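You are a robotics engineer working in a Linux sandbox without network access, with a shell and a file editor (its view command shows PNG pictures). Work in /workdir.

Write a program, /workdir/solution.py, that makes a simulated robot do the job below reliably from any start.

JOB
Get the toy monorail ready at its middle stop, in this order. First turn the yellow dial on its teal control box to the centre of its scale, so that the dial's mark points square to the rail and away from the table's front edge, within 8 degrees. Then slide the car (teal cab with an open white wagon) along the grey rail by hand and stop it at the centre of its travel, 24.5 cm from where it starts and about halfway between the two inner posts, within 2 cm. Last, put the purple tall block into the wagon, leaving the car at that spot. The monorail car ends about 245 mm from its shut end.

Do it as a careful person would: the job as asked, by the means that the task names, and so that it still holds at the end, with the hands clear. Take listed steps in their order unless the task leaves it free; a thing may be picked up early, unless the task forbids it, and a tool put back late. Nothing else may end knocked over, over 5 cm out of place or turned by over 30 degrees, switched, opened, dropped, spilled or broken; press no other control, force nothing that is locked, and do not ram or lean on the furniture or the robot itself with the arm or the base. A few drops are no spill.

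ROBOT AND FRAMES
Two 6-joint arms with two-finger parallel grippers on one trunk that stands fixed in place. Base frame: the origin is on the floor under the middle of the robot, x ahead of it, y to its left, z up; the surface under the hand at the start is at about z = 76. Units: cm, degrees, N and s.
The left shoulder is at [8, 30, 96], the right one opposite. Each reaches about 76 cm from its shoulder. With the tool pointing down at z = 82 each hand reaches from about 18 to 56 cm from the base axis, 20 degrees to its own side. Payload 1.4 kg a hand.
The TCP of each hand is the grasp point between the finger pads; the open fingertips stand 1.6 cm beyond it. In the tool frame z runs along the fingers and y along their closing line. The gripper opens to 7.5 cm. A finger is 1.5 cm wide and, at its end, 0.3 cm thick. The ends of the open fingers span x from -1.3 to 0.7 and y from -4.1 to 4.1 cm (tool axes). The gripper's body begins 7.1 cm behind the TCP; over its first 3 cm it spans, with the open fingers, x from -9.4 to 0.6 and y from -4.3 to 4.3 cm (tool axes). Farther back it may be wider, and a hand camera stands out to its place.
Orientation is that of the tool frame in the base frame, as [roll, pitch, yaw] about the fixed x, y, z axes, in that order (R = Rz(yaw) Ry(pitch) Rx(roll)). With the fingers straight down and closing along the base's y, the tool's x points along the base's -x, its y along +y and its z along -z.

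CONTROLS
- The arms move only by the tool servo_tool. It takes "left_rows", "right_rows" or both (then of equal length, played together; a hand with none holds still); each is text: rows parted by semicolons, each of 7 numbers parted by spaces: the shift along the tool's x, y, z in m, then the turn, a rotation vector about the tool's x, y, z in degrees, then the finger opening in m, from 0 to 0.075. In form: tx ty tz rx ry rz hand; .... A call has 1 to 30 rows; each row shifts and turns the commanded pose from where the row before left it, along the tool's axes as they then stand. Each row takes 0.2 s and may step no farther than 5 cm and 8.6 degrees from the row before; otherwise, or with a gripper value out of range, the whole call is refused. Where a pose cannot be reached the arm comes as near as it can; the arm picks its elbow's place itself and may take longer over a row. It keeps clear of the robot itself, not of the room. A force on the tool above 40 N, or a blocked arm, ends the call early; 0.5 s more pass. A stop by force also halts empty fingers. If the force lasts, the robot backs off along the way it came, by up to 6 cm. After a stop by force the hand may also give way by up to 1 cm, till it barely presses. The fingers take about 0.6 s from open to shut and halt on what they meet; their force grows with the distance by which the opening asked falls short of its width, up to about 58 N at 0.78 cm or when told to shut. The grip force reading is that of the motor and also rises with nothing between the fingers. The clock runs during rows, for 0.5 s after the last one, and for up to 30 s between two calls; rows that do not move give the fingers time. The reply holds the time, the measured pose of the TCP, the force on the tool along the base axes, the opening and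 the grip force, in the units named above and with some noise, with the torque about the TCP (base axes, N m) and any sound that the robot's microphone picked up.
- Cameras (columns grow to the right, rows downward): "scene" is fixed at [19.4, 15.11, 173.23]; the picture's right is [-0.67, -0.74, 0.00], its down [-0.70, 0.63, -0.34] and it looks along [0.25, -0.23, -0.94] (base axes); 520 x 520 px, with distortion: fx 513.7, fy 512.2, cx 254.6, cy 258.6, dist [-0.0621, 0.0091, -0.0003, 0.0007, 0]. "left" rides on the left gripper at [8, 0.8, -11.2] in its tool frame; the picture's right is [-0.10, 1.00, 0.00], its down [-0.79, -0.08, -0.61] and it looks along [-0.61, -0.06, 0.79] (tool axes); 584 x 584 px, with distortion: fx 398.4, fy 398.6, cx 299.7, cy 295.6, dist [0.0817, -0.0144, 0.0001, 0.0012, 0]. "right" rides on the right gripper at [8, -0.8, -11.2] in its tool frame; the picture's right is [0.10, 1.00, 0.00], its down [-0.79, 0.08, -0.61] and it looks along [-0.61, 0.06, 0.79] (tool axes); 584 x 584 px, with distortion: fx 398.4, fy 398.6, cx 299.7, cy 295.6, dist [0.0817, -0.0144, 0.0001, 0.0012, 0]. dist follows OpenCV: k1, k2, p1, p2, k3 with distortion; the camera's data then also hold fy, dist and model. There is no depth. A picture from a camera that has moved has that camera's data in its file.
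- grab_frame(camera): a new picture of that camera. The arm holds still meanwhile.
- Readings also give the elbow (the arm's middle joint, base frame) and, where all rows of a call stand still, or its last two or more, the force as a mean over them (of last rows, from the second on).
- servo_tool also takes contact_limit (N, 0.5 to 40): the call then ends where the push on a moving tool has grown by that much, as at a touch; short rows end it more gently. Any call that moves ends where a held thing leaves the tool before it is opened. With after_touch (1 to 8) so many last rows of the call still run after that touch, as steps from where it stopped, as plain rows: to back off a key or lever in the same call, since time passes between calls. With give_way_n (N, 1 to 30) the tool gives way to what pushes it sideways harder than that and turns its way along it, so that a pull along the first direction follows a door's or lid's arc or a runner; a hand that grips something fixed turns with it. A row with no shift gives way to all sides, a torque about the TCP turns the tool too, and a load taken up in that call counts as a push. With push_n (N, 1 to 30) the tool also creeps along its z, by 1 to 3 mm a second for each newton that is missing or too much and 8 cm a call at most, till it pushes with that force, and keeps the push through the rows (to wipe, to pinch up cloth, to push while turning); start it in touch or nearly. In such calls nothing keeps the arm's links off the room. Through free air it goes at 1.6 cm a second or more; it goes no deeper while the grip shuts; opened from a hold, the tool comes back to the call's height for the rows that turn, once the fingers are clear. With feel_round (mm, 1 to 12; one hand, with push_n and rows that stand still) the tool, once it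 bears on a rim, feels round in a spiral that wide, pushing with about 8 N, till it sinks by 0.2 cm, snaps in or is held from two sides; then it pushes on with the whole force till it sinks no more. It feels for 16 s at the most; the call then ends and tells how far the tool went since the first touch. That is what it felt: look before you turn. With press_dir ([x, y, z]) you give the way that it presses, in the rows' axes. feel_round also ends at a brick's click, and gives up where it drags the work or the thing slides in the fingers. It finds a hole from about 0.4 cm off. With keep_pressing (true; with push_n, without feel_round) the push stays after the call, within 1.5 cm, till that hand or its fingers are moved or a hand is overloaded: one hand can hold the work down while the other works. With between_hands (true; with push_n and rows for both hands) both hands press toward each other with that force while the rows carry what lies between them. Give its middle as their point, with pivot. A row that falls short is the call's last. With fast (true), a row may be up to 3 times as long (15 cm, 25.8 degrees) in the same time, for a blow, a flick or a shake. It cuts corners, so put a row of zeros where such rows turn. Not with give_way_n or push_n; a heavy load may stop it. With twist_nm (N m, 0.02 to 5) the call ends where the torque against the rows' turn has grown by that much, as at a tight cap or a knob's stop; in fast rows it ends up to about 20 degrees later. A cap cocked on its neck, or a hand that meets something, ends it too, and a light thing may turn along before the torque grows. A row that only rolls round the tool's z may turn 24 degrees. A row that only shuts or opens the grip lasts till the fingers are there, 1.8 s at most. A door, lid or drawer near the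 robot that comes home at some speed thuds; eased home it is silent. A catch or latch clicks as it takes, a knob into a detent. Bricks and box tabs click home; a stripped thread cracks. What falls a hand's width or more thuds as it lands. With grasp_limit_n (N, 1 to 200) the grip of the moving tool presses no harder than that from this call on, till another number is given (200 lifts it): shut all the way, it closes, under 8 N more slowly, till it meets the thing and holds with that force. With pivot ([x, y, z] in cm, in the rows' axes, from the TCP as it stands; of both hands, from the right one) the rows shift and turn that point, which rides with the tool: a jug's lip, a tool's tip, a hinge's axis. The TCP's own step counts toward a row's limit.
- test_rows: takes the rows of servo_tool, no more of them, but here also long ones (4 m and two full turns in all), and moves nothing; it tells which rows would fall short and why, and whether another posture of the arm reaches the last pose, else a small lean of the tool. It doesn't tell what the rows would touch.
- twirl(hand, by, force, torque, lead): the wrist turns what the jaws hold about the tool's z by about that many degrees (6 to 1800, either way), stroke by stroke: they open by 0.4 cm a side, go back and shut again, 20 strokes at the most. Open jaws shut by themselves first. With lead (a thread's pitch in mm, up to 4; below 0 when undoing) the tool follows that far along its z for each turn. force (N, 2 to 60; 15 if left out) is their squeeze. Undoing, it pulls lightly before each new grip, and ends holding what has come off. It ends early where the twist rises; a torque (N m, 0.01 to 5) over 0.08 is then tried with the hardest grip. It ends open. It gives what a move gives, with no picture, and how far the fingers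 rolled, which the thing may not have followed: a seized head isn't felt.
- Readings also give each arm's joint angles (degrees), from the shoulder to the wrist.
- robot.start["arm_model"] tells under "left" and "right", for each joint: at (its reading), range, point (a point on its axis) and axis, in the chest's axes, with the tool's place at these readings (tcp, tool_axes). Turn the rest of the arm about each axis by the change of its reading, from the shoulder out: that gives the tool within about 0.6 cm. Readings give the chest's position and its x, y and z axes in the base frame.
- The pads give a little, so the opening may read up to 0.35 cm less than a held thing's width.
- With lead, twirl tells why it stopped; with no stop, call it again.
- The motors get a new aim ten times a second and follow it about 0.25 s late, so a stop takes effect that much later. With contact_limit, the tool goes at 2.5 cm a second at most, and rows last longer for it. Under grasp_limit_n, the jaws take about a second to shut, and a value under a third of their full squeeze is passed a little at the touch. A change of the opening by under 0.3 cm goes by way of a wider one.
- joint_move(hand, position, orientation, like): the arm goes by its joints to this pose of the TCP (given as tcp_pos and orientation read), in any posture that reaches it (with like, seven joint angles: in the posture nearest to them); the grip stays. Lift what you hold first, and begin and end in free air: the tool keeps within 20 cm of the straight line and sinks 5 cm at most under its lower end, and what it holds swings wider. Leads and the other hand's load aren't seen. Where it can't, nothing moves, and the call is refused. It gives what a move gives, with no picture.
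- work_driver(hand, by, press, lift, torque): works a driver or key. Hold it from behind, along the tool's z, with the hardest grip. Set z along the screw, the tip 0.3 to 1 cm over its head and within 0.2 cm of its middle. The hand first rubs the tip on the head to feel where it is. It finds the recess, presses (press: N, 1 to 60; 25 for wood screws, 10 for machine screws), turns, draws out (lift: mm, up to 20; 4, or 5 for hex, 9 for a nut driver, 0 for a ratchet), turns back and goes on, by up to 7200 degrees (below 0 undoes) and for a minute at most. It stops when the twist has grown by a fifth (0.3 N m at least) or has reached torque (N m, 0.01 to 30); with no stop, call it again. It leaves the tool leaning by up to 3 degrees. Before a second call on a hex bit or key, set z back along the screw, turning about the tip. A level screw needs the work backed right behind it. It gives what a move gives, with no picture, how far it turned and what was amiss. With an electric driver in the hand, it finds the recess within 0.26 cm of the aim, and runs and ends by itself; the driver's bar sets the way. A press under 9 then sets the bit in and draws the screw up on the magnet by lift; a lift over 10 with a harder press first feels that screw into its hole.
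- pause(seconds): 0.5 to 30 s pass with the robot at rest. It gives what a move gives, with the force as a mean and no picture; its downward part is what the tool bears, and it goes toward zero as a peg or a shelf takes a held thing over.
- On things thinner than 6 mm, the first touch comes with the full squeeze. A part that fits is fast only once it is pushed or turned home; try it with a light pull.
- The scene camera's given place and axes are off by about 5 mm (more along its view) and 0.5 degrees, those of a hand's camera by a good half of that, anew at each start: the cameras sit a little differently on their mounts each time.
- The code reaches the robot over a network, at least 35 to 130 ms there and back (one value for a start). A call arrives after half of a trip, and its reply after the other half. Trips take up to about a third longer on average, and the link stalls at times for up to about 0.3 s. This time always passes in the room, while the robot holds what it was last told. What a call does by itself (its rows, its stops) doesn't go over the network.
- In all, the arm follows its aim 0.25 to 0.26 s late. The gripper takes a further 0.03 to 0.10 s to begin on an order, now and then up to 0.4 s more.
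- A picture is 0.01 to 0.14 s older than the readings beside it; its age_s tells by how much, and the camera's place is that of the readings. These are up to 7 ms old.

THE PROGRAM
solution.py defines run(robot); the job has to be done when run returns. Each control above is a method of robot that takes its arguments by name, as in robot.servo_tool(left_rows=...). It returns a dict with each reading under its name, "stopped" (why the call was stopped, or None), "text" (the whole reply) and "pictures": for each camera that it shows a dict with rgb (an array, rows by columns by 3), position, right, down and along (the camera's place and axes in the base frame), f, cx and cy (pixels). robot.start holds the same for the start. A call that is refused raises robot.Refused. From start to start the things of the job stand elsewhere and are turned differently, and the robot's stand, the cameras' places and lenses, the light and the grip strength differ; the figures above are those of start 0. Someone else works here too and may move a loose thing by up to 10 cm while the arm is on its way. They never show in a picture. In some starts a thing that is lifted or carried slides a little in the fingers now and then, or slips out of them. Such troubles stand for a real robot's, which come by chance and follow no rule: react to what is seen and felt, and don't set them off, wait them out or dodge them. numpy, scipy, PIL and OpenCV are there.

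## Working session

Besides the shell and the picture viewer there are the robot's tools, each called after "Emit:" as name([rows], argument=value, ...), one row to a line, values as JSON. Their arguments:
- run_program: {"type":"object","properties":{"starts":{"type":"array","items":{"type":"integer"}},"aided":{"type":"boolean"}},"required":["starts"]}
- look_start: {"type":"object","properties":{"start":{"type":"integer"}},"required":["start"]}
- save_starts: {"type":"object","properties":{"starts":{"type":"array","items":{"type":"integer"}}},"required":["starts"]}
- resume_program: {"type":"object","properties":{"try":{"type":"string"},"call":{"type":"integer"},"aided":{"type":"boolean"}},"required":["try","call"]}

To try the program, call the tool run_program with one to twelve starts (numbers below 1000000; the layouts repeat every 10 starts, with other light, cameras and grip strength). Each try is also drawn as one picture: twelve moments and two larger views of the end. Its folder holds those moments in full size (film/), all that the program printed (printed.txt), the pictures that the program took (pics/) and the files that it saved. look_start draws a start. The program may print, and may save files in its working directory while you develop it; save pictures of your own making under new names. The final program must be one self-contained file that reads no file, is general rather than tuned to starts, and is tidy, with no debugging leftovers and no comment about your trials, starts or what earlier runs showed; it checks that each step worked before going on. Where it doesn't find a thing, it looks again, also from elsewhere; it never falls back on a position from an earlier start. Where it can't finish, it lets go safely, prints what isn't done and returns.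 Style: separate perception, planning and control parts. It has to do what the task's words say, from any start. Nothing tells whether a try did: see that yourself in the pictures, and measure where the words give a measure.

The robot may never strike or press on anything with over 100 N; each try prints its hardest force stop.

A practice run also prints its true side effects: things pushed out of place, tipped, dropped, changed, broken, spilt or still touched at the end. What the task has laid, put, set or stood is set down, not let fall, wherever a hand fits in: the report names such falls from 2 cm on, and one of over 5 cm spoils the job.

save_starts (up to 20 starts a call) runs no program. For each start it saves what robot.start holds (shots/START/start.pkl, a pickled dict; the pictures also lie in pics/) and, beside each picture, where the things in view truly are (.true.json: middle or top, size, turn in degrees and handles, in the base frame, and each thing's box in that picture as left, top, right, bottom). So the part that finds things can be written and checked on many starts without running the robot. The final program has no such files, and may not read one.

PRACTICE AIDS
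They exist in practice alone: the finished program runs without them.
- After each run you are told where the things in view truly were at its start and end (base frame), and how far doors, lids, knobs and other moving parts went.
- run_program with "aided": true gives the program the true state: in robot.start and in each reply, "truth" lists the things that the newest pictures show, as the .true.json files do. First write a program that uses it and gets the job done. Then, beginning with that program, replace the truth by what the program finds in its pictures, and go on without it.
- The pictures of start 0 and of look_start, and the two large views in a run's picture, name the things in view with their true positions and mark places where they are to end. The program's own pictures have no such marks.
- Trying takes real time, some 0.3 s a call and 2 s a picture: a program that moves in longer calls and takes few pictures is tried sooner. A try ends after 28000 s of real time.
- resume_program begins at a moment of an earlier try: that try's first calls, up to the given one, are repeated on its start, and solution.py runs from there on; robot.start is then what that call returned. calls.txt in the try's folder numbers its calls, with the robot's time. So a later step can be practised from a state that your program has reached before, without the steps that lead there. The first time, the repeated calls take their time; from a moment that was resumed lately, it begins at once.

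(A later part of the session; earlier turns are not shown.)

View /workdir/runs/015_start5222/film.png

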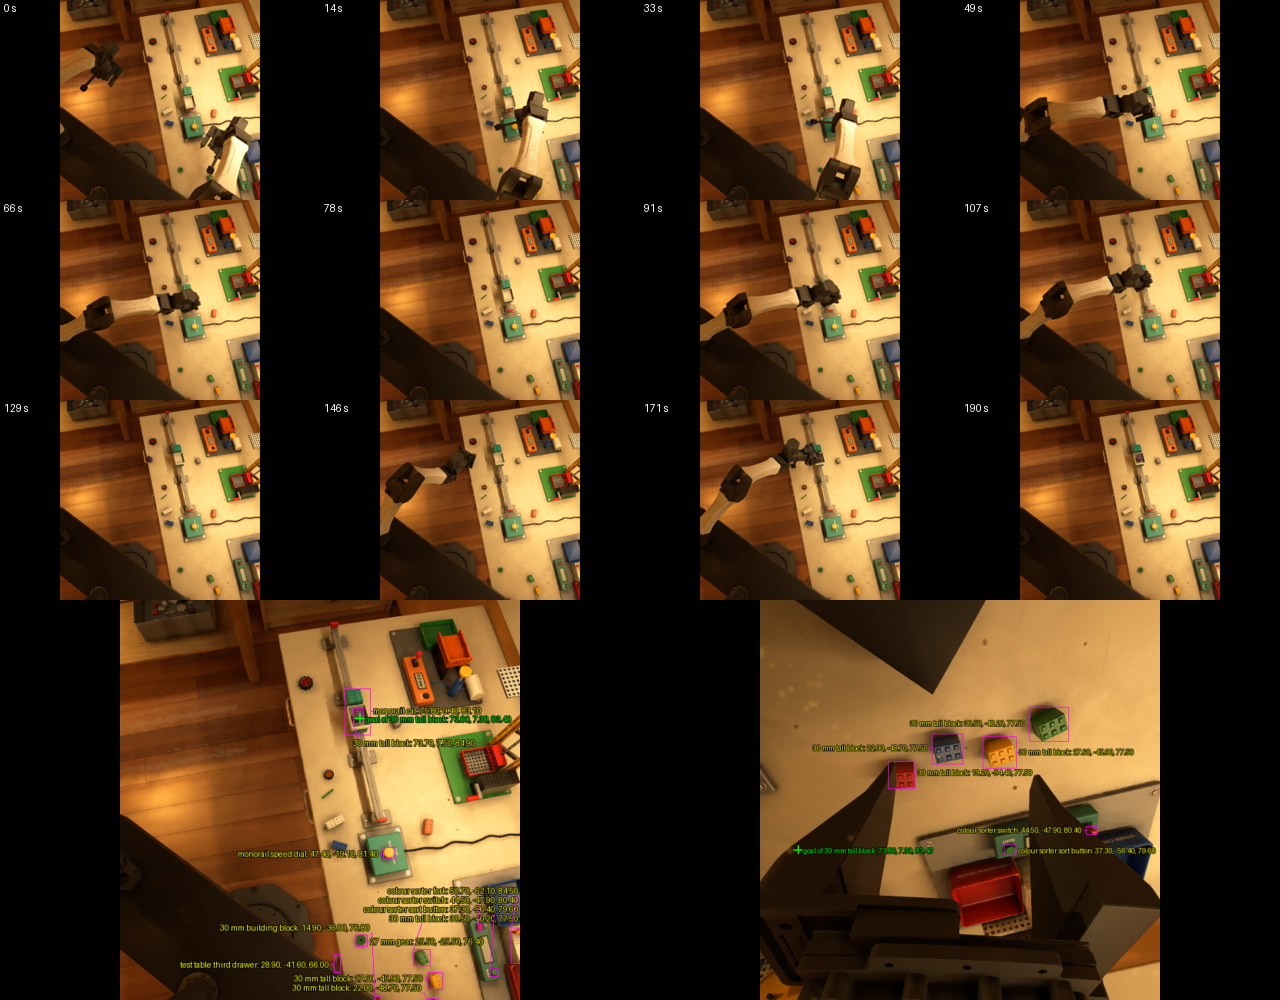

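View /workdir/runs/015_start5999/film.png

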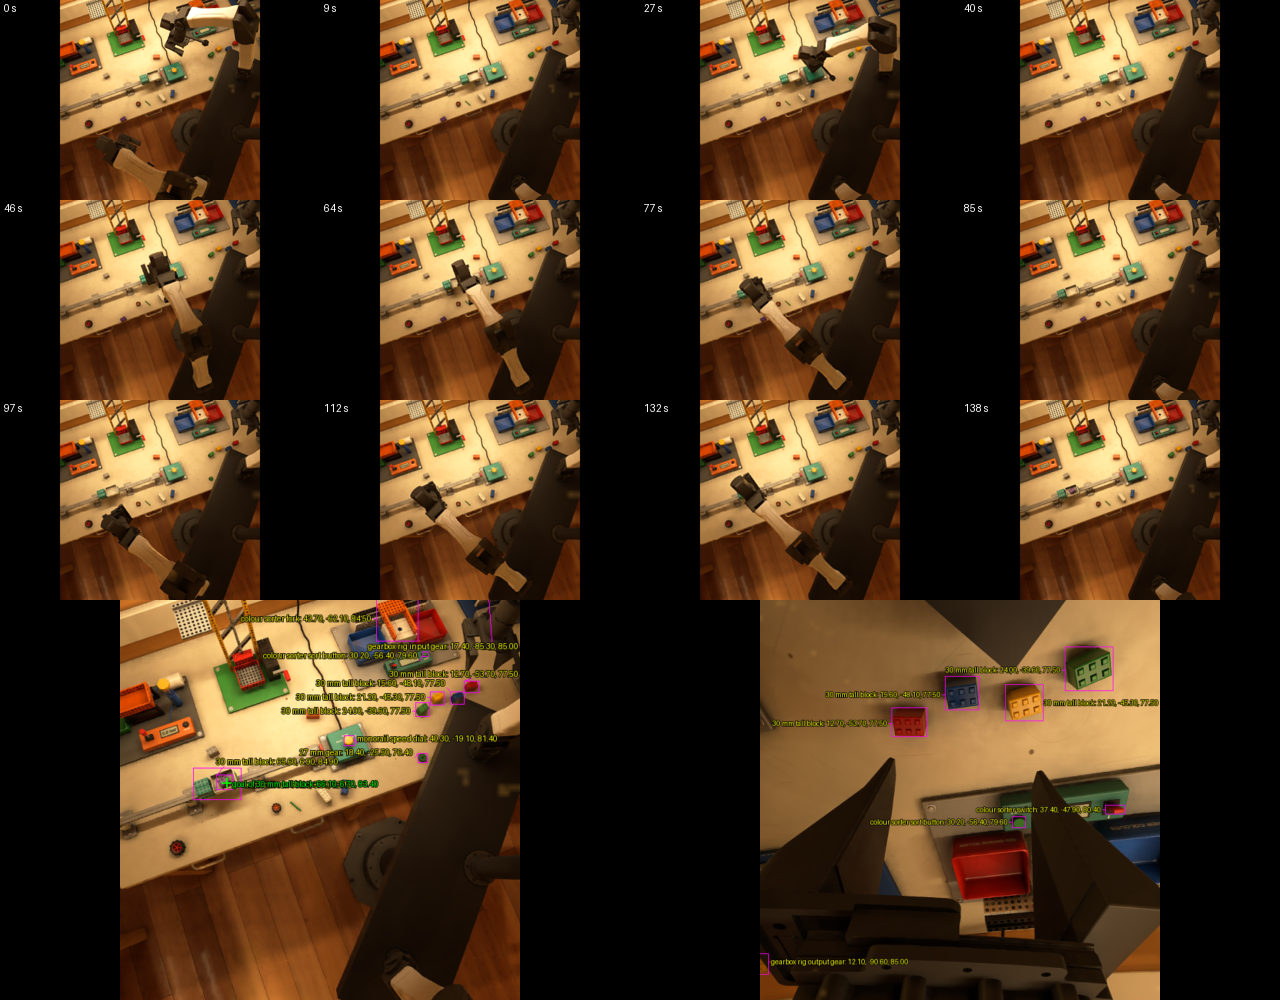

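Emit:
run_program(starts=[73410,284561,910372,45983,662704,130845,507216,818937,394058,256179,777002,640327])

```text
start 73410: the program ran to its end; ended at 177 s after 124 calls; force stops 0; side effects: none; picture: runs/016_start73410/film.png
truly, at the start (base frame, cm): monorail speed dial middle [40.3, -19.1, 81.4], turned to -40.0 degrees (shut -60.0, open 60.0); monorail car middle [51.1, -8.3, 83.1], slid to 0.0 (shut 0.0, open 49.0); 30 mm tall block middle [55.9, 16.8, 77.5], turned 118.0 degrees; monorail wagon top [49.1, -10.3, 83.4], turned -135.0 degrees; 40 mm tall block middle [52.9, -24.9, 77.5], turned -155.0 degrees; colour sorter switch middle [37.4, -47.9, 80.4], turned to -0.0 degrees (shut 0.0, open 50.0); 27 mm gear middle [18.4, -25.5, 76.4], turned 135.0 degrees; 40 mm tall block middle [34.9, -7.9, 77.5], turned 108.0 degrees; monorail cord middle [61.1, -41.4, 77.7]; model lift crank middle [66.0, -30.1, 82.2], turned to -0.0 degrees (shut 0.0, open 360.0); 50 mm tall block middle [39.6, -3.4, 77.5], turned 152.0 degrees; 28 mm wheel middle [50.3, 5.7, 76.7], turned -122.0 degrees; 40 mm axle middle [45.6, 2.9, 76.3], turned -16.0 degrees; colour sorter fork middle [43.7, -62.1, 84.5], slid to 0.0 (shut -8.0, open 8.0); 44 mm wheel middle [70.9, 27.7, 76.7], turned 61.0 degrees; test table second drawer middle [55.7, -7.6, 66.0], slid to 0.0 (shut 0.0, open 33.0)
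truly, at the end (base frame, cm): monorail speed dial middle [40.3, -19.1, 81.4], turned to -1.6 degrees (shut -60.0, open 60.0); monorail car middle [68.0, 8.7, 83.1], slid to 23.92 (shut 0.0, open 49.0); 30 mm tall block middle [66.1, 6.6, 84.9], turned 55.0 degrees; monorail wagon top [66.0, 6.6, 83.4], turned -135.0 degrees; 30 mm tall block middle [14.7, -48.9, 77.5], turned -137.0 degrees; 30 mm tall block middle [20.4, -46.1, 77.5], turned -129.0 degrees; 30 mm tall block middle [11.9, -54.6, 77.5], turned -145.0 degrees; 30 mm tall block middle [23.2, -40.4, 77.5], turned -121.0 degrees; colour sorter sort button middle [30.2, -56.4, 79.6], slid to -0.0 (shut 0.0, open 0.3); colour sorter switch middle [37.4, -47.9, 80.4], turned to -0.0 degrees (shut 0.0, open 50.0); 27 mm gear middle [18.4, -25.5, 76.4], turned 135.0 degrees; colour sorter fork middle [43.7, -62.1, 84.5], slid to 0.0 (shut -8.0, open 8.0)
truly, parts that move: monorail speed dial turns from -60 (shut) to 60 (open) degrees: -40 at the start, -40.1 to -1.6 on the way, -1.6 at the end; monorail car slides from 0 (shut) to 490 (open) mm: 0 at the start, 0 to 239.2 on the way, 239.2 at the end; colour sorter switch turns from 0 (shut) to 50 (open) degrees: -0 at the start, -0 to -0 on the way, -0 at the end; model lift crank turns from 0 (shut) to 360 (open) degrees: -0 at the start, -0 to -0 on the way, -0 at the end; colour sorter fork slides from -80 (shut) to 80 (open) mm: 0 at the start, 0 to 0 on the way, 0 at the end; test table second drawer slides from 0 (shut) to 330 (open) mm: 0 at the start, 0 to 0 on the way, 0 at the end; model lift cage slides from 0 (shut) to 280 (open) mm: -0 at the start, -0 to -0 on the way, -0 at the end; air tipper vent button slides from 0 (shut) to 3 (open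) mm: -0 at the start, -0 to -0 on the way, -0 at the end
The dial stands 2.1 degrees from the centre of its scale.
The car stands 23.7 cm from its shut end.
The block is in the wagon, and the car 23.8 cm from its shut end.
The job is done.

start 284561: the program ran to its end; ended at 183 s after 119 calls; force stops 0; side effects: none; picture: runs/016_start284561/film.png
truly, at the start (base frame, cm): monorail speed dial middle [40.3, -26.2, 81.4], turned to -40.0 degrees (shut -60.0, open 60.0); monorail car middle [51.1, -15.3, 83.1], slid to 0.0 (shut 0.0, open 49.0); 30 mm tall block middle [59.4, 5.9, 77.5], turned 173.0 degrees; monorail wagon top [49.1, -17.4, 83.4], turned -135.0 degrees; 40 mm tall block middle [54.5, -26.2, 77.5], turned -155.0 degrees; 30 mm tall block middle [24.8, -41.8, 77.5], turned -121.0 degrees; 40 mm tall block middle [36.5, -9.3, 77.5], turned 108.0 degrees; 27 mm gear middle [18.4, -32.5, 76.4], turned 135.0 degrees; 30 mm tall block middle [22.0, -47.4, 77.5], turned -129.0 degrees; 50 mm tall block middle [41.2, -4.8, 77.5], turned 152.0 degrees; model lift crank middle [66.0, -37.2, 82.2], turned to -0.0 degrees (shut 0.0, open 360.0); monorail cord middle [61.1, -48.5, 77.7]; 28 mm wheel middle [52.0, 4.3, 76.7], turned -122.0 degrees; test table second drawer middle [55.7, -14.7, 66.0], slid to 0.0 (shut 0.0, open 33.0); 40 mm axle middle [47.2, 1.6, 76.3], turned -16.0 degrees; 30 mm tall block middle [16.3, -50.3, 77.5], turned -137.0 degrees
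truly, at the end (base frame, cm): monorail speed dial middle [40.3, -26.2, 81.4], turned to -0.7 degrees (shut -60.0, open 60.0); monorail car middle [68.2, 1.7, 83.1], slid to 24.16 (shut 0.0, open 49.0); 30 mm tall block middle [66.1, -0.3, 84.9], turned 136.0 degrees; monorail wagon top [66.2, -0.3, 83.4], turned -135.0 degrees; 30 mm tall block middle [16.3, -50.3, 77.5], turned -137.0 degrees; 30 mm tall block middle [13.5, -55.9, 77.5], turned -145.0 degrees; 30 mm tall block middle [22.0, -47.4, 77.5], turned -129.0 degrees; 47 mm gear middle [4.2, -46.7, 76.4], turned 135.0 degrees; 30 mm tall block middle [24.8, -41.8, 77.5], turned -121.0 degrees; 27 mm gear middle [18.4, -32.5, 76.4], turned 135.0 degrees; colour sorter sort button middle [30.2, -63.4, 79.6], slid to -0.0 (shut 0.0, open 0.3); colour sorter switch middle [37.4, -55.0, 80.4], turned to -0.0 degrees (shut 0.0, open 50.0); colour sorter fork middle [43.7, -69.1, 84.5], slid to 0.0 (shut -8.0, open 8.0)
truly, parts that move: monorail speed dial turns from -60 (shut) to 60 (open) degrees: -40 at the start, -40.1 to -0.7 on the way, -0.7 at the end; monorail car slides from 0 (shut) to 490 (open) mm: 0 at the start, 0 to 241.6 on the way, 241.6 at the end; model lift crank turns from 0 (shut) to 360 (open) degrees: -0 at the start, -0 to -0 on the way, -0 at the end; test table second drawer slides from 0 (shut) to 330 (open) mm: 0 at the start, 0 to 0 on the way, 0 at the end; colour sorter fork slides from -80 (shut) to 80 (open) mm: 0 at the start, 0 to 0 on the way, 0 at the end; test table fourth drawer slides from 0 (shut) to 330 (open) mm: 0 at the start, 0 to 0 on the way, 0 at the end; colour sorter sort button slides from 0 (shut) to 3 (open) mm: -0 at the start, -0 to -0 on the way, -0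 at the end; colour sorter switch turns from 0 (shut) to 50 (open) degrees: -0 at the start, -0 to -0 on the way, -0 at the end
The dial stands 0.4 degrees from the centre of its scale.
The car stands 24.2 cm from its shut end.
The block is in the wagon, and the car 24.2 cm from its shut end.
The job is done.

start 910372: the program ran to its end; ended at 194 s after 133 calls; force stops 0; side effects: none; picture: runs/016_start910372/film.png
truly, at the start (base frame, cm): monorail speed dial middle [47.4, -19.1, 81.4], turned to -40.0 degrees (shut -60.0, open 60.0); monorail car middle [58.2, -8.3, 83.1], slid to 0.0 (shut 0.0, open 49.0); 30 mm tall block middle [67.0, 22.6, 77.5], turned 89.0 degrees; monorail wagon top [56.1, -10.3, 83.4], turned -135.0 degrees; 30 mm tall block middle [30.5, -40.2, 77.5], turned -121.0 degrees; 27 mm gear middle [25.5, -25.5, 76.4], turned 135.0 degrees; 40 mm tall block middle [60.2, -24.7, 77.5], turned -155.0 degrees; 40 mm tall block middle [42.2, -7.7, 77.5], turned 108.0 degrees; test table third drawer middle [28.9, -41.6, 66.0], slid to 0.0 (shut 0.0, open 33.0); colour sorter sort button middle [37.3, -56.4, 79.6], slid to -0.0 (shut 0.0, open 0.3); 30 mm building block middle [14.9, -36.0, 76.8], turned 135.0 degrees; 50 mm tall block middle [46.9, -3.2, 77.5], turned 152.0 degrees; 28 mm wheel middle [57.6, 5.9, 76.7], turned -122.0 degrees; monorail cord middle [68.1, -41.4, 77.7]; 40 mm axle middle [52.9, 3.1, 76.3], turned -16.0 degrees; colour sorter fork middle [50.7, -62.1, 84.5], slid to 0.0 (shut -8.0, open 8.0)
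truly, at the end (base frame, cm): monorail speed dial middle [47.4, -19.1, 81.4], turned to -0.5 degrees (shut -60.0, open 60.0); monorail car middle [75.6, 9.1, 83.1], slid to 24.55 (shut 0.0, open 49.0); 30 mm tall block middle [73.3, 7.1, 84.9], turned 61.0 degrees; monorail wagon top [73.5, 7.0, 83.4], turned -135.0 degrees; 30 mm tall block middle [22.0, -48.7, 77.5], turned -137.0 degrees; 30 mm tall block middle [19.2, -54.4, 77.5], turned -145.0 degrees; 30 mm tall block middle [27.6, -45.9, 77.5], turned -129.0 degrees; 30 mm building block middle [14.9, -36.0, 76.8], turned 135.0 degrees; 30 mm tall block middle [30.5, -40.2, 77.5], turned -121.0 degrees; colour sorter sort button middle [37.3, -56.4, 79.6], slid to -0.0 (shut 0.0, open 0.3); 27 mm gear middle [25.5, -25.5, 76.4], turned 135.0 degrees; colour sorter switch middle [44.5, -47.9, 80.4], turned to -0.0 degrees (shut 0.0, open 50.0); test table third drawer middle [28.9, -41.6, 66.0], slid to 0.0 (shut 0.0, open 33.0); colour sorter fork middle [50.7, -62.1, 84.5], slid to 0.0 (shut -8.0, open 8.0)
truly, parts that move: monorail speed dial turns from -60 (shut) to 60 (open) degrees: -40 at the start, -40.1 to -0.5 on the way, -0.5 at the end; monorail car slides from 0 (shut) to 490 (open) mm: 0 at the start, 0 to 245.9 on the way, 245.5 at the end; test table third drawer slides from 0 (shut) to 330 (open) mm: 0 at the start, 0 to 0 on the way, 0 at the end; colour sorter sort button slides from 0 (shut) to 3 (open) mm: -0 at the start, -0 to -0 on the way, -0 at the end; colour sorter fork slides from -80 (shut) to 80 (open) mm: 0 at the start, 0 to 0 on the way, 0 at the end; model lift crank turns from 0 (shut) to 360 (open) degrees: -0 at the start, -0 to -0 on the way, -0 at the end; colour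 sorter switch turns from 0 (shut) to 50 (open) degrees: -0 at the start, -0 to -0 on the way, -0 at the end; test table second drawer slides from 0 (shut) to 330 (open) mm: 0 at the start, 0 to 0 on the way, 0 at the end
The dial stands 0.4 degrees from the centre of its scale.
The car stands 24.7 cm from its shut end.
The block is in the wagon, and the car 24.7 cm from its shut end.
The job is done.

start 45983: the program ran to its end; ended at 188 s after 132 calls; force stops 0; side effects: none; picture: runs/016_start45983/film.png
truly, at the start (base frame, cm): monorail speed dial middle [40.3, -19.1, 81.4], turned to -40.0 degrees (shut -60.0, open 60.0); monorail car middle [51.1, -8.3, 83.1], slid to 0.0 (shut 0.0, open 49.0); 30 mm tall block middle [57.1, 19.9, 77.5], turned -177.0 degrees; monorail wagon top [49.1, -10.3, 83.4], turned -135.0 degrees; 30 mm tall block middle [29.1, -39.0, 77.5], turned -121.0 degrees; colour sorter switch middle [37.4, -47.9, 80.4], turned to -0.0 degrees (shut 0.0, open 50.0); 30 mm tall block middle [26.2, -44.6, 77.5], turned -129.0 degrees; 40 mm tall block middle [58.8, -23.4, 77.5], turned -155.0 degrees; 27 mm gear middle [18.4, -25.5, 76.4], turned 135.0 degrees; 40 mm tall block middle [40.7, -6.5, 77.5], turned 108.0 degrees; monorail cord middle [61.1, -41.4, 77.7]; model lift crank middle [66.0, -30.1, 82.2], turned to -0.0 degrees (shut 0.0, open 360.0); 30 mm tall block middle [20.6, -47.4, 77.5], turned -137.0 degrees; colour sorter sort button middle [30.2, -56.4, 79.6], slid to -0.0 (shut 0.0, open 0.3); 28 mm wheel middle [56.1, 7.2, 76.7], turned -122.0 degrees; 50 mm tall block middle [45.4, -2.0, 77.5], turned 152.0 degrees
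truly, at the end (base frame, cm): monorail speed dial middle [40.3, -19.1, 81.4], turned to -1.0 degrees (shut -60.0, open 60.0); monorail car middle [68.0, 8.6, 83.1], slid to 23.88 (shut 0.0, open 49.0); 30 mm tall block middle [66.0, 6.5, 84.9], turned 135.0 degrees; monorail wagon top [66.0, 6.6, 83.4], turned -135.0 degrees; 30 mm tall block middle [20.6, -47.4, 77.5], turned -137.0 degrees; 30 mm tall block middle [17.7, -53.1, 77.5], turned -145.0 degrees; 30 mm tall block middle [26.2, -44.6, 77.5], turned -129.0 degrees; colour sorter sort button middle [30.2, -56.4, 79.6], slid to -0.0 (shut 0.0, open 0.3); 30 mm tall block middle [29.1, -39.0, 77.5], turned -121.0 degrees; colour sorter switch middle [37.4, -47.9, 80.4], turned to -0.0 degrees (shut 0.0, open 50.0); 27 mm gear middle [18.4, -25.5, 76.4], turned 135.0 degrees; colour sorter fork middle [43.7, -62.1, 84.5], slid to 0.0 (shut -8.0, open 8.0)
truly, parts that move: monorail speed dial turns from -60 (shut) to 60 (open) degrees: -40 at the start, -40 to -1 on the way, -1 at the end; monorail car slides from 0 (shut) to 490 (open) mm: 0 at the start, 0 to 238.8 on the way, 238.8 at the end; colour sorter switch turns from 0 (shut) to 50 (open) degrees: -0 at the start, -0 to -0 on the way, -0 at the end; model lift crank turns from 0 (shut) to 360 (open) degrees: -0 at the start, -0 to -0 on the way, -0 at the end; colour sorter sort button slides from 0 (shut) to 3 (open) mm: -0 at the start, -0 to -0 on the way, -0 at the end; colour sorter fork slides from -80 (shut) to 80 (open) mm: 0 at the start, 0 to 0 on the way, 0 at the end; gearbox rig input gear turns from 0 (shut) to 360 (open) degrees: 0 at the start, 0 to 0 on the way, 0 at the end; gearbox rig output gear turns from 0 (shut) to 360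 (open) degrees: 0 at the start, 0 to 0 on the way, 0 at the end
The dial stands 0.6 degrees from the centre of its scale.
The car stands 23.5 cm from its shut end.
The block is in the wagon, and the car 23.5 cm from its shut end.
The job is done.

start 662704: the program ran to its end; ended at 148 s after 106 calls; force stops 0; side effects: none; picture: runs/016_start662704/film.png
truly, at the start (base frame, cm): monorail speed dial middle [43.8, -22.6, 81.4], turned to -40.0 degrees (shut -60.0, open 60.0); monorail car middle [54.7, -11.8, 83.1], slid to 0.0 (shut 0.0, open 49.0); 30 mm tall block middle [60.4, 14.3, 77.5], turned 12.0 degrees; monorail wagon top [52.6, -13.9, 83.4], turned -135.0 degrees; 40 mm tall block middle [57.1, -27.7, 77.5], turned -155.0 degrees; 30 mm tall block middle [27.4, -43.3, 77.5], turned -121.0 degrees; 27 mm gear middle [21.9, -29.0, 76.4], turned 135.0 degrees; 40 mm tall block middle [39.2, -10.7, 77.5], turned 108.0 degrees; 50 mm tall block middle [43.8, -6.2, 77.5], turned 152.0 degrees; 30 mm tall block middle [24.6, -48.9, 77.5], turned -129.0 degrees; model lift crank middle [69.6, -33.7, 82.2], turned to -0.0 degrees (shut 0.0, open 360.0); monorail cord middle [64.6, -44.9, 77.7]; 28 mm wheel middle [54.6, 2.8, 76.7], turned -122.0 degrees; 40 mm axle middle [49.9, 0.1, 76.3], turned -16.0 degrees; test table second drawer middle [59.3, -11.2, 66.0], slid to 0.0 (shut 0.0, open 33.0); colour sorter fork middle [47.2, -65.6, 84.5], slid to 0.0 (shut -8.0, open 8.0)
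truly, at the end (base frame, cm): monorail speed dial middle [43.8, -22.6, 81.4], turned to -0.6 degrees (shut -60.0, open 60.0); monorail car middle [72.0, 5.6, 83.1], slid to 24.56 (shut 0.0, open 49.0); 30 mm tall block middle [69.9, 3.7, 84.9], turned 49.0 degrees; monorail wagon top [70.0, 3.5, 83.4], turned -135.0 degrees; 30 mm tall block middle [19.0, -51.8, 77.5], turned -137.0 degrees; 30 mm tall block middle [24.6, -48.9, 77.5], turned -129.0 degrees; 30 mm tall block middle [16.1, -57.4, 77.5], turned -145.0 degrees; 47 mm gear middle [7.8, -43.1, 76.4], turned 135.0 degrees; 30 mm tall block middle [27.4, -43.3, 77.5], turned -121.0 degrees; colour sorter sort button middle [33.7, -59.9, 79.6], slid to -0.0 (shut 0.0, open 0.3); 27 mm gear middle [21.9, -29.0, 76.4], turned 135.0 degrees; colour sorter switch middle [41.0, -51.4, 80.4], turned to -0.0 degrees (shut 0.0, open 50.0); colour sorter fork middle [47.2, -65.6, 84.5], slid to 0.0 (shut -8.0, open 8.0)
truly, parts that move: monorail speed dial turns from -60 (shut) to 60 (open) degrees: -40 at the start, -40.1 to -0.6 on the way, -0.6 at the end; monorail car slides from 0 (shut) to 490 (open) mm: 0 at the start, 0 to 245.7 on the way, 245.6 at the end; model lift crank turns from 0 (shut) to 360 (open) degrees: -0 at the start, -0 to -0 on the way, -0 at the end; test table second drawer slides from 0 (shut) to 330 (open) mm: 0 at the start, 0 to 0 on the way, 0 at the end; colour sorter fork slides from -80 (shut) to 80 (open) mm: 0 at the start, 0 to 0 on the way, 0 at the end; colour sorter switch turns from 0 (shut) to 50 (open) degrees: -0 at the start, -0 to -0 on the way, -0 at the end; air tipper vent button slides from 0 (shut) to 3 (open) mm: -0 at the start, -0 to -0 on the way, -0 at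 the end; test table first drawer slides from 0 (shut) to 330 (open) mm: 0 at the start, 0 to 0 on the way, 0 at the end
The dial stands 0.4 degrees from the centre of its scale.
The car stands 24.3 cm from its shut end.
The block is in the wagon, and the car 24.4 cm from its shut end.
The job is done.

start 130845: the program ran to its end; ended at 132 s after 101 calls; force stops 0; side effects: none; picture: runs/016_start130845/film.png
truly, at the start (base frame, cm): monorail speed dial middle [47.0, 10.0, 81.4], turned to -40.0 degrees (shut -60.0, open 60.0); monorail car middle [47.0, 25.3, 83.1], slid to 0.0 (shut 0.0, open 49.0); 30 mm tall block middle [36.2, 49.7, 77.5], turned -106.0 degrees; monorail wagon top [47.0, 22.4, 83.4], turned -90.0 degrees; 47 mm gear middle [36.0, -30.0, 76.4], turned -180.0 degrees; 50 mm tall block middle [32.4, 25.7, 77.5], turned -163.0 degrees; 30 mm tall block middle [49.0, -30.0, 77.5], turned -100.0 degrees; 30 mm tall block middle [47.0, -24.0, 77.5], turned -92.0 degrees; 40 mm axle middle [32.2, 34.5, 76.3], turned 29.0 degrees; 28 mm wheel middle [33.6, 39.8, 76.7], turned -77.0 degrees; 30 mm building block middle [33.0, -20.0, 76.8], turned -180.0 degrees; 40 mm tall block middle [32.3, 19.2, 77.5], turned 153.0 degrees; 30 mm tall block middle [49.0, -18.0, 77.5], turned -84.0 degrees; 30 mm tall block middle [47.0, -12.0, 77.5], turned -76.0 degrees; 40 mm tall block middle [57.0, 20.0, 77.5], turned -110.0 degrees; 27 mm gear middle [36.0, -10.0, 76.4], turned -180.0 degrees
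truly, at the end (base frame, cm): monorail speed dial middle [47.0, 10.0, 81.4], turned to -0.1 degrees (shut -60.0, open 60.0); monorail car middle [47.0, 50.3, 83.1], slid to 24.98 (shut 0.0, open 49.0); 30 mm tall block middle [47.1, 47.4, 84.9], turned -89.0 degrees; monorail wagon top [47.0, 47.4, 83.4], turned -90.0 degrees; 28 mm wheel middle [33.6, 39.8, 76.7], turned -77.0 degrees; 40 mm axle middle [32.2, 34.5, 76.3], turned 29.0 degrees; 50 mm tall block middle [32.4, 25.7, 77.5], turned -163.0 degrees; 47 mm gear middle [36.0, -30.0, 76.4], turned -180.0 degrees; 44 mm wheel middle [32.5, 69.8, 76.7], turned 106.0 degrees; dynamo lamp crank middle [41.5, -63.7, 81.8], turned to 0.0 degrees (shut 0.0, open 360.0); 40 mm tall block middle [32.3, 19.2, 77.5], turned 153.0 degrees; 30 mm building block middle [33.0, -20.0, 76.8], turned -180.0 degrees; 30 mm tall block middle [49.0, -30.0, 77.5], turned -100.0 degrees; 30 mm tall block middle [56.0, 52.0, 77.5], turned -80.0 degrees; 30 mm tall block middle [47.0, -24.0, 77.5], turned -92.0 degrees
truly, parts that move: monorail speed dial turns from -60 (shut) to 60 (open) degrees: -40 at the start, -40 to -0.1 on the way, -0.1 at the end; monorail car slides from 0 (shut) to 490 (open) mm: 0 at the start, 0 to 249.8 on the way, 249.8 at the end; test table third drawer slides from 0 (shut) to 330 (open) mm: 0 at the start, 0 to 0 on the way, 0 at the end; colour sorter sort button slides from 0 (shut) to 3 (open) mm: -0 at the start, -0 to -0 on the way, -0 at the end; colour sorter switch turns from 0 (shut) to 50 (open) degrees: -0 at the start, -0 to -0 on the way, -0 at the end; dynamo lamp crank turns from 0 (shut) to 360 (open) degrees: 0 at the start, 0 to 0 on the way, 0 at the end; model lift crank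 turns from 0 (shut) to 360 (open) degrees: -0 at the start, -0 to -0 on the way, -0 at the end; test table second drawer slides from 0 (shut) to 330 (open) mm: 0 at the start, 0 to 0 on the way, 0 at the end
The dial stands 0.0 degrees from the centre of its scale.
The car stands 25.1 cm from its shut end.
The block is in the wagon, and the car 25.2 cm from its shut end.
The job is done.

start 507216: the program ran to its end; ended at 160 s after 123 calls; force stops 0; side effects: none; picture: runs/016_start507216/film.png
truly, at the start (base frame, cm): monorail speed dial middle [47.0, 10.0, 81.4], turned to -40.0 degrees (shut -60.0, open 60.0); monorail car middle [47.0, 25.3, 83.1], slid to 0.0 (shut 0.0, open 49.0); 30 mm tall block middle [36.9, 53.3, 77.5], turned 44.0 degrees; monorail wagon top [47.0, 22.4, 83.4], turned -90.0 degrees; 50 mm tall block middle [35.4, 27.7, 77.5], turned -163.0 degrees; 47 mm gear middle [36.0, -30.0, 76.4], turned -180.0 degrees; 40 mm axle middle [35.2, 36.4, 76.3], turned 29.0 degrees; 40 mm tall block middle [35.3, 21.2, 77.5], turned 153.0 degrees; 30 mm tall block middle [52.0, -28.1, 77.5], turned -100.0 degrees; 28 mm wheel middle [36.6, 41.7, 76.7], turned -77.0 degrees; 30 mm tall block middle [50.0, -22.1, 77.5], turned -92.0 degrees; 30 mm building block middle [36.0, -18.1, 76.8], turned -180.0 degrees; 30 mm tall block middle [52.0, -16.1, 77.5], turned -84.0 degrees; 27 mm gear middle [36.0, -10.0, 76.4], turned -180.0 degrees; 40 mm tall block middle [60.0, 21.9, 77.5], turned -110.0 degrees; test table second drawer middle [49.8, 29.0, 66.0], slid to 0.0 (shut 0.0, open 33.0)
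truly, at the end (base frame, cm): monorail speed dial middle [47.0, 10.0, 81.4], turned to -0.5 degrees (shut -60.0, open 60.0); monorail car middle [47.0, 50.0, 83.1], slid to 24.66 (shut 0.0, open 49.0); 30 mm tall block middle [47.3, 47.1, 84.9], turned 0.0 degrees; monorail wagon top [47.0, 47.1, 83.4], turned -90.0 degrees; 28 mm wheel middle [36.6, 41.7, 76.7], turned -77.0 degrees; 40 mm axle middle [35.2, 36.4, 76.3], turned 29.0 degrees; 50 mm tall block middle [35.4, 27.7, 77.5], turned -163.0 degrees; 47 mm gear middle [36.0, -30.0, 76.4], turned -180.0 degrees; dynamo lamp crank middle [41.5, -63.7, 81.8], turned to 0.0 degrees (shut 0.0, open 360.0); 44 mm wheel middle [35.5, 71.8, 76.7], turned 106.0 degrees; 40 mm tall block middle [35.3, 21.2, 77.5], turned 153.0 degrees; 30 mm building block middle [36.0, -18.1, 76.8], turned -180.0 degrees; 30 mm tall block middle [59.0, 53.9, 77.5], turned -80.0 degrees; 30 mm tall block middle [52.0, -28.1, 77.5], turned -100.0 degrees; test table first drawer middle [49.8, 61.0, 66.0], slid to 0.0 (shut 0.0, open 33.0)
truly, parts that move: monorail speed dial turns from -60 (shut) to 60 (open) degrees: -40 at the start, -40 to -0.5 on the way, -0.5 at the end; monorail car slides from 0 (shut) to 490 (open) mm: 0 at the start, 0 to 246.6 on the way, 246.6 at the end; test table second drawer slides from 0 (shut) to 330 (open) mm: 0 at the start, 0 to 0 on the way, 0 at the end; test table third drawer slides from 0 (shut) to 330 (open) mm: 0 at the start, 0 to 0 on the way, 0 at the end; colour sorter sort button slides from 0 (shut) to 3 (open) mm: -0 at the start, -0 to -0 on the way, -0 at the end; test table fourth drawer slides from 0 (shut) to 330 (open) mm: 0 at the start, 0 to 0 on the way, 0 at the end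; model lift crank turns from 0 (shut) to 360 (open) degrees: -0 at the start, -0 to -0 on the way, -0 at the end; colour sorter switch turns from 0 (shut) to 50 (open) degrees: -0 at the start, -0 to -0 on the way, -0 at the end
The dial stands 0.0 degrees from the centre of its scale.
The car stands 24.2 cm from its shut end.
The block is in the wagon, and the car 24.3 cm from its shut end.
The job is done.

start 818937: the program ran to its end; ended at 179 s after 132 calls; force stops 0; side effects: none; picture: runs/016_start818937/film.png
truly, at the start (base frame, cm): monorail speed dial middle [43.8, -15.6, 81.4], turned to -40.0 degrees (shut -60.0, open 60.0); monorail car middle [54.7, -4.7, 83.1], slid to 0.0 (shut 0.0, open 49.0); 30 mm tall block middle [58.1, 17.5, 77.5], turned -56.0 degrees; monorail wagon top [52.6, -6.8, 83.4], turned -135.0 degrees; colour sorter switch middle [41.0, -44.4, 80.4], turned to -0.0 degrees (shut 0.0, open 50.0); 30 mm tall block middle [27.7, -35.9, 77.5], turned -121.0 degrees; 40 mm tall block middle [57.4, -20.4, 77.5], turned -155.0 degrees; 27 mm gear middle [21.9, -21.9, 76.4], turned 135.0 degrees; colour sorter sort button middle [33.7, -52.8, 79.6], slid to -0.0 (shut 0.0, open 0.3); 28 mm wheel middle [54.9, 10.2, 76.7], turned -122.0 degrees; 40 mm axle middle [50.1, 7.4, 76.3], turned -16.0 degrees; monorail cord middle [64.6, -37.9, 77.7]; 40 mm tall block middle [39.5, -3.4, 77.5], turned 108.0 degrees; colour sorter fork middle [47.2, -58.5, 84.5], slid to 0.0 (shut -8.0, open 8.0); model lift crank middle [69.6, -26.6, 82.2], turned to -0.0 degrees (shut 0.0, open 360.0); 50 mm tall block middle [44.1, 1.1, 77.5], turned 152.0 degrees
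truly, at the end (base frame, cm): monorail speed dial middle [43.8, -15.6, 81.4], turned to -0.0 degrees (shut -60.0, open 60.0); monorail car middle [72.4, 13.0, 83.1], slid to 25.04 (shut 0.0, open 49.0); 30 mm tall block middle [70.4, 11.0, 84.9], turned -134.0 degrees; monorail wagon top [70.3, 10.9, 83.4], turned -135.0 degrees; 30 mm tall block middle [16.4, -50.1, 77.5], turned -145.0 degrees; 30 mm tall block middle [19.2, -44.4, 77.5], turned -137.0 degrees; 30 mm tall block middle [24.9, -41.6, 77.5], turned -129.0 degrees; 30 mm tall block middle [27.7, -35.9, 77.5], turned -121.0 degrees; colour sorter sort button middle [33.7, -52.8, 79.6], slid to -0.0 (shut 0.0, open 0.3); colour sorter switch middle [41.0, -44.4, 80.4], turned to -0.0 degrees (shut 0.0, open 50.0); 27 mm gear middle [21.9, -21.9, 76.4], turned 135.0 degrees; colour sorter fork middle [47.2, -58.5, 84.5], slid to 0.0 (shut -8.0, open 8.0); gearbox rig output gear middle [15.6, -87.0, 85.0], turned to 0.0 degrees (shut 0.0, open 360.0)
truly, parts that move: monorail speed dial turns from -60 (shut) to 60 (open) degrees: -40 at the start, -40 to -0 on the way, -0 at the end; monorail car slides from 0 (shut) to 490 (open) mm: 0 at the start, 0 to 250.4 on the way, 250.4 at the end; colour sorter switch turns from 0 (shut) to 50 (open) degrees: -0 at the start, -0 to -0 on the way, -0 at the end; colour sorter sort button slides from 0 (shut) to 3 (open) mm: -0 at the start, -0 to -0 on the way, -0 at the end; colour sorter fork slides from -80 (shut) to 80 (open) mm: 0 at the start, 0 to 0 on the way, 0 at the end; model lift crank turns from 0 (shut) to 360 (open) degrees: -0 at the start, -0 to -0 on the way, -0 at the end; test table second drawer slides from 0 (shut) to 330 (open) mm: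 0 at the start, 0 to 0 on the way, 0 at the end; air tipper vent button slides from 0 (shut) to 3 (open) mm: -0 at the start, -0 to -0 on the way, -0 at the end
The dial stands 0.2 degrees from the centre of its scale.
The car stands 24.5 cm from its shut end.
The block is in the wagon, and the car 24.6 cm from its shut end.
The job is done.

start 394058: the program ran to its end; ended at 140 s after 105 calls; force stops 0; side effects: none; picture: runs/016_start394058/film.png
truly, at the start (base frame, cm): monorail speed dial middle [40.3, -19.1, 81.4], turned to -40.0 degrees (shut -60.0, open 60.0); monorail car middle [51.1, -8.3, 83.1], slid to 0.0 (shut 0.0, open 49.0); 30 mm tall block middle [57.6, 15.2, 77.5], turned -88.0 degrees; monorail wagon top [49.1, -10.3, 83.4], turned -135.0 degrees; 30 mm tall block middle [25.2, -38.5, 77.5], turned -121.0 degrees; 40 mm tall block middle [54.9, -22.9, 77.5], turned -155.0 degrees; 30 mm tall block middle [22.3, -44.1, 77.5], turned -129.0 degrees; 27 mm gear middle [18.4, -25.5, 76.4], turned 135.0 degrees; monorail cord middle [61.1, -41.4, 77.7]; 40 mm tall block middle [36.8, -6.0, 77.5], turned 108.0 degrees; model lift crank middle [66.0, -30.1, 82.2], turned to -0.0 degrees (shut 0.0, open 360.0); 28 mm wheel middle [52.3, 7.6, 76.7], turned -122.0 degrees; 40 mm axle middle [47.6, 4.9, 76.3], turned -16.0 degrees; 50 mm tall block middle [41.5, -1.5, 77.5], turned 152.0 degrees; 44 mm wheel middle [72.8, 29.6, 76.7], turned 61.0 degrees; test table second drawer middle [55.7, -7.6, 66.0], slid to 0.0 (shut 0.0, open 33.0)
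truly, at the end (base frame, cm): monorail speed dial middle [40.3, -19.1, 81.4], turned to -1.0 degrees (shut -60.0, open 60.0); monorail car middle [68.7, 9.3, 83.1], slid to 24.89 (shut 0.0, open 49.0); 30 mm tall block middle [66.5, 7.2, 84.9], turned -134.0 degrees; monorail wagon top [66.7, 7.3, 83.4], turned -135.0 degrees; 30 mm tall block middle [16.7, -47.0, 77.5], turned -137.0 degrees; 30 mm tall block middle [22.3, -44.1, 77.5], turned -129.0 degrees; 30 mm tall block middle [13.9, -52.6, 77.5], turned -145.0 degrees; 30 mm tall block middle [25.2, -38.5, 77.5], turned -121.0 degrees; colour sorter sort button middle [30.2, -56.4, 79.6], slid to -0.0 (shut 0.0, open 0.3); colour sorter switch middle [37.4, -47.9, 80.4], turned to -0.0 degrees (shut 0.0, open 50.0); 27 mm gear middle [18.4, -25.5, 76.4], turned 135.0 degrees; colour sorter fork middle [43.7, -62.1, 84.5], slid to 0.0 (shut -8.0, open 8.0)
truly, parts that move: monorail speed dial turns from -60 (shut) to 60 (open) degrees: -40 at the start, -40.2 to -1 on the way, -1 at the end; monorail car slides from 0 (shut) to 490 (open) mm: 0 at the start, 0 to 249 on the way, 248.9 at the end; model lift crank turns from 0 (shut) to 360 (open) degrees: -0 at the start, -0 to -0 on the way, -0 at the end; test table second drawer slides from 0 (shut) to 330 (open) mm: 0 at the start, 0 to 0 on the way, 0 at the end; model lift cage slides from 0 (shut) to 280 (open) mm: -0 at the start, -0 to -0 on the way, -0 at the end; colour sorter switch turns from 0 (shut) to 50 (open) degrees: -0 at the start, -0 to -0 on the way, -0 at the end; colour sorter fork slides from -80 (shut) to 80 (open) mm: 0 at the start, 0 to 0 on the way, 0 at the end; air tipper vent button slides from 0 (shut) to 3 (open) mm: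 -0 at the start, -0 to -0 on the way, -0 at the end
The dial stands 1.2 degrees from the centre of its scale.
The car stands 24.7 cm from its shut end.
The block is in the wagon, and the car 24.8 cm from its shut end.
The job is done.

start 256179: the program ran to its end; ended at 177 s after 130 calls; force stops 0; side effects: none; picture: runs/016_start256179/film.png
truly, at the start (base frame, cm): monorail speed dial middle [40.3, -19.1, 81.4], turned to -40.0 degrees (shut -60.0, open 60.0); monorail car middle [51.1, -8.3, 83.1], slid to 0.0 (shut 0.0, open 49.0); 30 mm tall block middle [54.9, 18.0, 77.5], turned 56.0 degrees; monorail wagon top [49.1, -10.3, 83.4], turned -135.0 degrees; 40 mm tall block middle [53.7, -24.0, 77.5], turned -155.0 degrees; colour sorter switch middle [37.4, -47.9, 80.4], turned to -0.0 degrees (shut 0.0, open 50.0); 30 mm tall block middle [24.0, -39.6, 77.5], turned -121.0 degrees; 27 mm gear middle [18.4, -25.5, 76.4], turned 135.0 degrees; 40 mm tall block middle [35.8, -7.1, 77.5], turned 108.0 degrees; 30 mm tall block middle [21.2, -45.3, 77.5], turned -129.0 degrees; monorail cord middle [61.1, -41.4, 77.7]; model lift crank middle [66.0, -30.1, 82.2], turned to -0.0 degrees (shut 0.0, open 360.0); 28 mm wheel middle [51.2, 6.5, 76.7], turned -122.0 degrees; 50 mm tall block middle [40.4, -2.5, 77.5], turned 152.0 degrees; 40 mm axle middle [46.5, 3.7, 76.3], turned -16.0 degrees; 30 mm tall block middle [15.6, -48.1, 77.5], turned -137.0 degrees
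truly, at the end (base frame, cm): monorail speed dial middle [40.3, -19.1, 81.4], turned to -0.6 degrees (shut -60.0, open 60.0); monorail car middle [68.1, 8.7, 83.1], slid to 23.93 (shut 0.0, open 49.0); 30 mm tall block middle [66.0, 6.4, 84.9], turned 60.0 degrees; monorail wagon top [66.0, 6.6, 83.4], turned -135.0 degrees; 30 mm tall block middle [15.6, -48.1, 77.5], turned -137.0 degrees; 30 mm tall block middle [21.2, -45.3, 77.5], turned -129.0 degrees; 30 mm tall block middle [12.7, -53.7, 77.5], turned -145.0 degrees; 30 mm tall block middle [24.0, -39.6, 77.5], turned -121.0 degrees; colour sorter sort button middle [30.2, -56.4, 79.6], slid to -0.0 (shut 0.0, open 0.3); colour sorter switch middle [37.4, -47.9, 80.4], turned to -0.0 degrees (shut 0.0, open 50.0); 27 mm gear middle [18.4, -25.5, 76.4], turned 135.0 degrees; colour sorter fork middle [43.7, -62.1, 84.5], slid to 0.0 (shut -8.0, open 8.0); test table fourth drawer middle [-0.8, -64.2, 66.0], slid to 0.0 (shut 0.0, open 33.0); gearbox rig gear lever middle [6.6, -88.9, 84.4], turned to -0.0 degrees (shut -28.0, open 28.0); gearbox rig output gear middle [12.1, -90.6, 85.0], turned to 0.0 degrees (shut 0.0, open 360.0)
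truly, parts that move: monorail speed dial turns from -60 (shut) to 60 (open) degrees: -40 at the start, -40.2 to -0.6 on the way, -0.6 at the end; monorail car slides from 0 (shut) to 490 (open) mm: 0 at the start, 0 to 239.3 on the way, 239.3 at the end; colour sorter switch turns from 0 (shut) to 50 (open) degrees: -0 at the start, -0 to -0 on the way, -0 at the end; model lift crank turns from 0 (shut) to 360 (open) degrees: -0 at the start, -0 to -0 on the way, -0 at the end; colour sorter fork slides from -80 (shut) to 80 (open) mm: 0 at the start, 0 to 0 on the way, 0 at the end; test table second drawer slides from 0 (shut) to 330 (open) mm: 0 at the start, 0 to 0 on the way, 0 at the end; dynamo lamp lamp switch turns from 0 (shut) to 50 (open) degrees: -0 at the start, -0 to -0 on the way, -0 at the end; test table fourth drawer slides from 0 (shut) to 330 (open) mm: 0 at the start, 0 to 0 on the way, 0 at the end
The dial stands 0.1 degrees from the centre of its scale.
The car stands 23.8 cm from its shut end.
The block is in the wagon, and the car 23.8 cm from its shut end.
The job is done.

start 777002: the program ran to its end; ended at 152 s after 111 calls; force stops 0; side effects: none; picture: runs/016_start777002/film.png
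truly, at the start (base frame, cm): monorail speed dial middle [47.4, -19.1, 81.4], turned to -40.0 degrees (shut -60.0, open 60.0); monorail car middle [58.2, -8.3, 83.1], slid to 0.0 (shut 0.0, open 49.0); 30 mm tall block middle [67.0, 22.6, 77.5], turned 89.0 degrees; monorail wagon top [56.1, -10.3, 83.4], turned -135.0 degrees; 30 mm tall block middle [30.5, -40.2, 77.5], turned -121.0 degrees; 27 mm gear middle [25.5, -25.5, 76.4], turned 135.0 degrees; 40 mm tall block middle [60.2, -24.7, 77.5], turned -155.0 degrees; 40 mm tall block middle [42.2, -7.7, 77.5], turned 108.0 degrees; test table third drawer middle [28.9, -41.6, 66.0], slid to 0.0 (shut 0.0, open 33.0); colour sorter sort button middle [37.3, -56.4, 79.6], slid to -0.0 (shut 0.0, open 0.3); 30 mm building block middle [14.9, -36.0, 76.8], turned 135.0 degrees; 50 mm tall block middle [46.9, -3.2, 77.5], turned 152.0 degrees; monorail cord middle [68.1, -41.4, 77.7]; 28 mm wheel middle [57.6, 5.9, 76.7], turned -122.0 degrees; 40 mm axle middle [52.9, 3.1, 76.3], turned -16.0 degrees; colour sorter fork middle [50.7, -62.1, 84.5], slid to 0.0 (shut -8.0, open 8.0)
truly, at the end (base frame, cm): monorail speed dial middle [47.4, -19.1, 81.4], turned to -0.6 degrees (shut -60.0, open 60.0); monorail car middle [75.7, 9.2, 83.1], slid to 24.76 (shut 0.0, open 49.0); 30 mm tall block middle [73.6, 7.1, 84.9], turned 45.0 degrees; monorail wagon top [73.7, 7.2, 83.4], turned -135.0 degrees; 30 mm tall block middle [22.0, -48.7, 77.5], turned -137.0 degrees; 30 mm tall block middle [19.2, -54.4, 77.5], turned -145.0 degrees; 30 mm tall block middle [27.6, -45.9, 77.5], turned -129.0 degrees; 30 mm building block middle [14.9, -36.0, 76.8], turned 135.0 degrees; 30 mm tall block middle [30.5, -40.2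, 77.5], turned -121.0 degrees; colour sorter sort button middle [37.3, -56.4, 79.6], slid to -0.0 (shut 0.0, open 0.3); 27 mm gear middle [25.5, -25.5, 76.4], turned 135.0 degrees; colour sorter switch middle [44.5, -47.9, 80.4], turned to -0.0 degrees (shut 0.0, open 50.0); test table third drawer middle [28.9, -41.6, 66.0], slid to 0.0 (shut 0.0, open 33.0); colour sorter fork middle [50.7, -62.1, 84.5], slid to 0.0 (shut -8.0, open 8.0); gearbox rig input gear middle [24.5, -85.3, 85.0], turned to 0.0 degrees (shut 0.0, open 360.0)
truly, parts that move: monorail speed dial turns from -60 (shut) to 60 (open) degrees: -40 at the start, -40.3 to -0.6 on the way, -0.6 at the end; monorail car slides from 0 (shut) to 490 (open) mm: 0 at the start, 0 to 247.7 on the way, 247.6 at the end; test table third drawer slides from 0 (shut) to 330 (open) mm: 0 at the start, 0 to 0 on the way, 0 at the end; colour sorter sort button slides from 0 (shut) to 3 (open) mm: -0 at the start, -0 to -0 on the way, -0 at the end; colour sorter fork slides from -80 (shut) to 80 (open) mm: 0 at the start, 0 to 0 on the way, 0 at the end; model lift crank turns from 0 (shut) to 360 (open) degrees: -0 at the start, -0 to -0 on the way, -0 at the end; colour sorter switch turns from 0 (shut) to 50 (open) degrees: -0 at the start, -0 to -0 on the way, -0 at the end; test table second drawer slides from 0 (shut) to 330 (open) mm: 0 at the start, 0 to 0 on the way, 0 at the end
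The dial stands 1.0 degrees from the centre of its scale.
The car stands 24.5 cm from its shut end.
The block is in the wagon, and the car 24.5 cm from its shut end.
The job is done.

start 640327: the program ran to its end; ended at 143 s after 107 calls; force stops 0; side effects: none; picture: runs/016_start640327/film.png
truly, at the start (base frame, cm): monorail speed dial middle [43.8, -15.6, 81.4], turned to -40.0 degrees (shut -60.0, open 60.0); monorail car middle [54.7, -4.7, 83.1], slid to 0.0 (shut 0.0, open 49.0); 30 mm tall block middle [58.1, 17.5, 77.5], turned -56.0 degrees; monorail wagon top [52.6, -6.8, 83.4], turned -135.0 degrees; 30 mm tall block middle [27.7, -35.9, 77.5], turned -121.0 degrees; 30 mm tall block middle [24.9, -41.6, 77.5], turned -129.0 degrees; 40 mm tall block middle [57.4, -20.4, 77.5], turned -155.0 degrees; 27 mm gear middle [21.9, -21.9, 76.4], turned 135.0 degrees; colour sorter sort button middle [33.7, -52.8, 79.6], slid to -0.0 (shut 0.0, open 0.3); 30 mm tall block middle [19.2, -44.4, 77.5], turned -137.0 degrees; 28 mm wheel middle [54.9, 10.2, 76.7], turned -122.0 degrees; 40 mm axle middle [50.1, 7.4, 76.3], turned -16.0 degrees; test table third drawer middle [25.3, -38.0, 66.0], slid to 0.0 (shut 0.0, open 33.0); monorail cord middle [64.6, -37.9, 77.7]; 40 mm tall block middle [39.5, -3.4, 77.5], turned 108.0 degrees; colour sorter fork middle [47.2, -58.5, 84.5], slid to 0.0 (shut -8.0, open 8.0)
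truly, at the end (base frame, cm): monorail speed dial middle [43.8, -15.6, 81.4], turned to 0.0 degrees (shut -60.0, open 60.0); monorail car middle [71.6, 12.2, 83.1], slid to 23.96 (shut 0.0, open 49.0); 30 mm tall block middle [69.6, 10.2, 84.9], turned -125.0 degrees; monorail wagon top [69.6, 10.2, 83.4], turned -135.0 degrees; 30 mm tall block middle [19.2, -44.4, 77.5], turned -137.0 degrees; 30 mm tall block middle [16.4, -50.1, 77.5], turned -145.0 degrees; 30 mm tall block middle [24.9, -41.6, 77.5], turned -129.0 degrees; 30 mm tall block middle [27.7, -35.9, 77.5], turned -121.0 degrees; colour sorter sort button middle [33.7, -52.8, 79.6], slid to -0.0 (shut 0.0, open 0.3); colour sorter switch middle [41.0, -44.4, 80.4], turned to -0.0 degrees (shut 0.0, open 50.0); 27 mm gear middle [21.9, -21.9, 76.4], turned 135.0 degrees; test table third drawer middle [25.3, -38.0, 66.0], slid to 0.0 (shut 0.0, open 33.0); colour sorter fork middle [47.2, -58.5, 84.5], slid to 0.0 (shut -8.0, open 8.0)
truly, parts that move: monorail speed dial turns from -60 (shut) to 60 (open) degrees: -40 at the start, -40.1 to -0 on the way, 0 at the end; monorail car slides from 0 (shut) to 490 (open) mm: 0 at the start, 0 to 239.7 on the way, 239.6 at the end; colour sorter sort button slides from 0 (shut) to 3 (open) mm: -0 at the start, -0 to -0 on the way, -0 at the end; test table third drawer slides from 0 (shut) to 330 (open) mm: 0 at the start, 0 to 0 on the way, 0 at the end; colour sorter fork slides from -80 (shut) to 80 (open) mm: 0 at the start, 0 to 0 on the way, 0 at the end; model lift crank turns from 0 (shut) to 360 (open) degrees: -0 at the start, -0 to -0 on the way, -0 at the end; colour sorter switch turns from 0 (shut) to 50 (open) degrees: -0 at the start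, -0 to -0 on the way, -0 at the end; test table second drawer slides from 0 (shut) to 330 (open) mm: 0 at the start, 0 to 0 on the way, 0 at the end
The dial stands 0.7 degrees from the centre of its scale.
The car stands 24.1 cm from its shut end.
The block is in the wagon, and the car 24.1 cm from its shut end.
The job is done.
```

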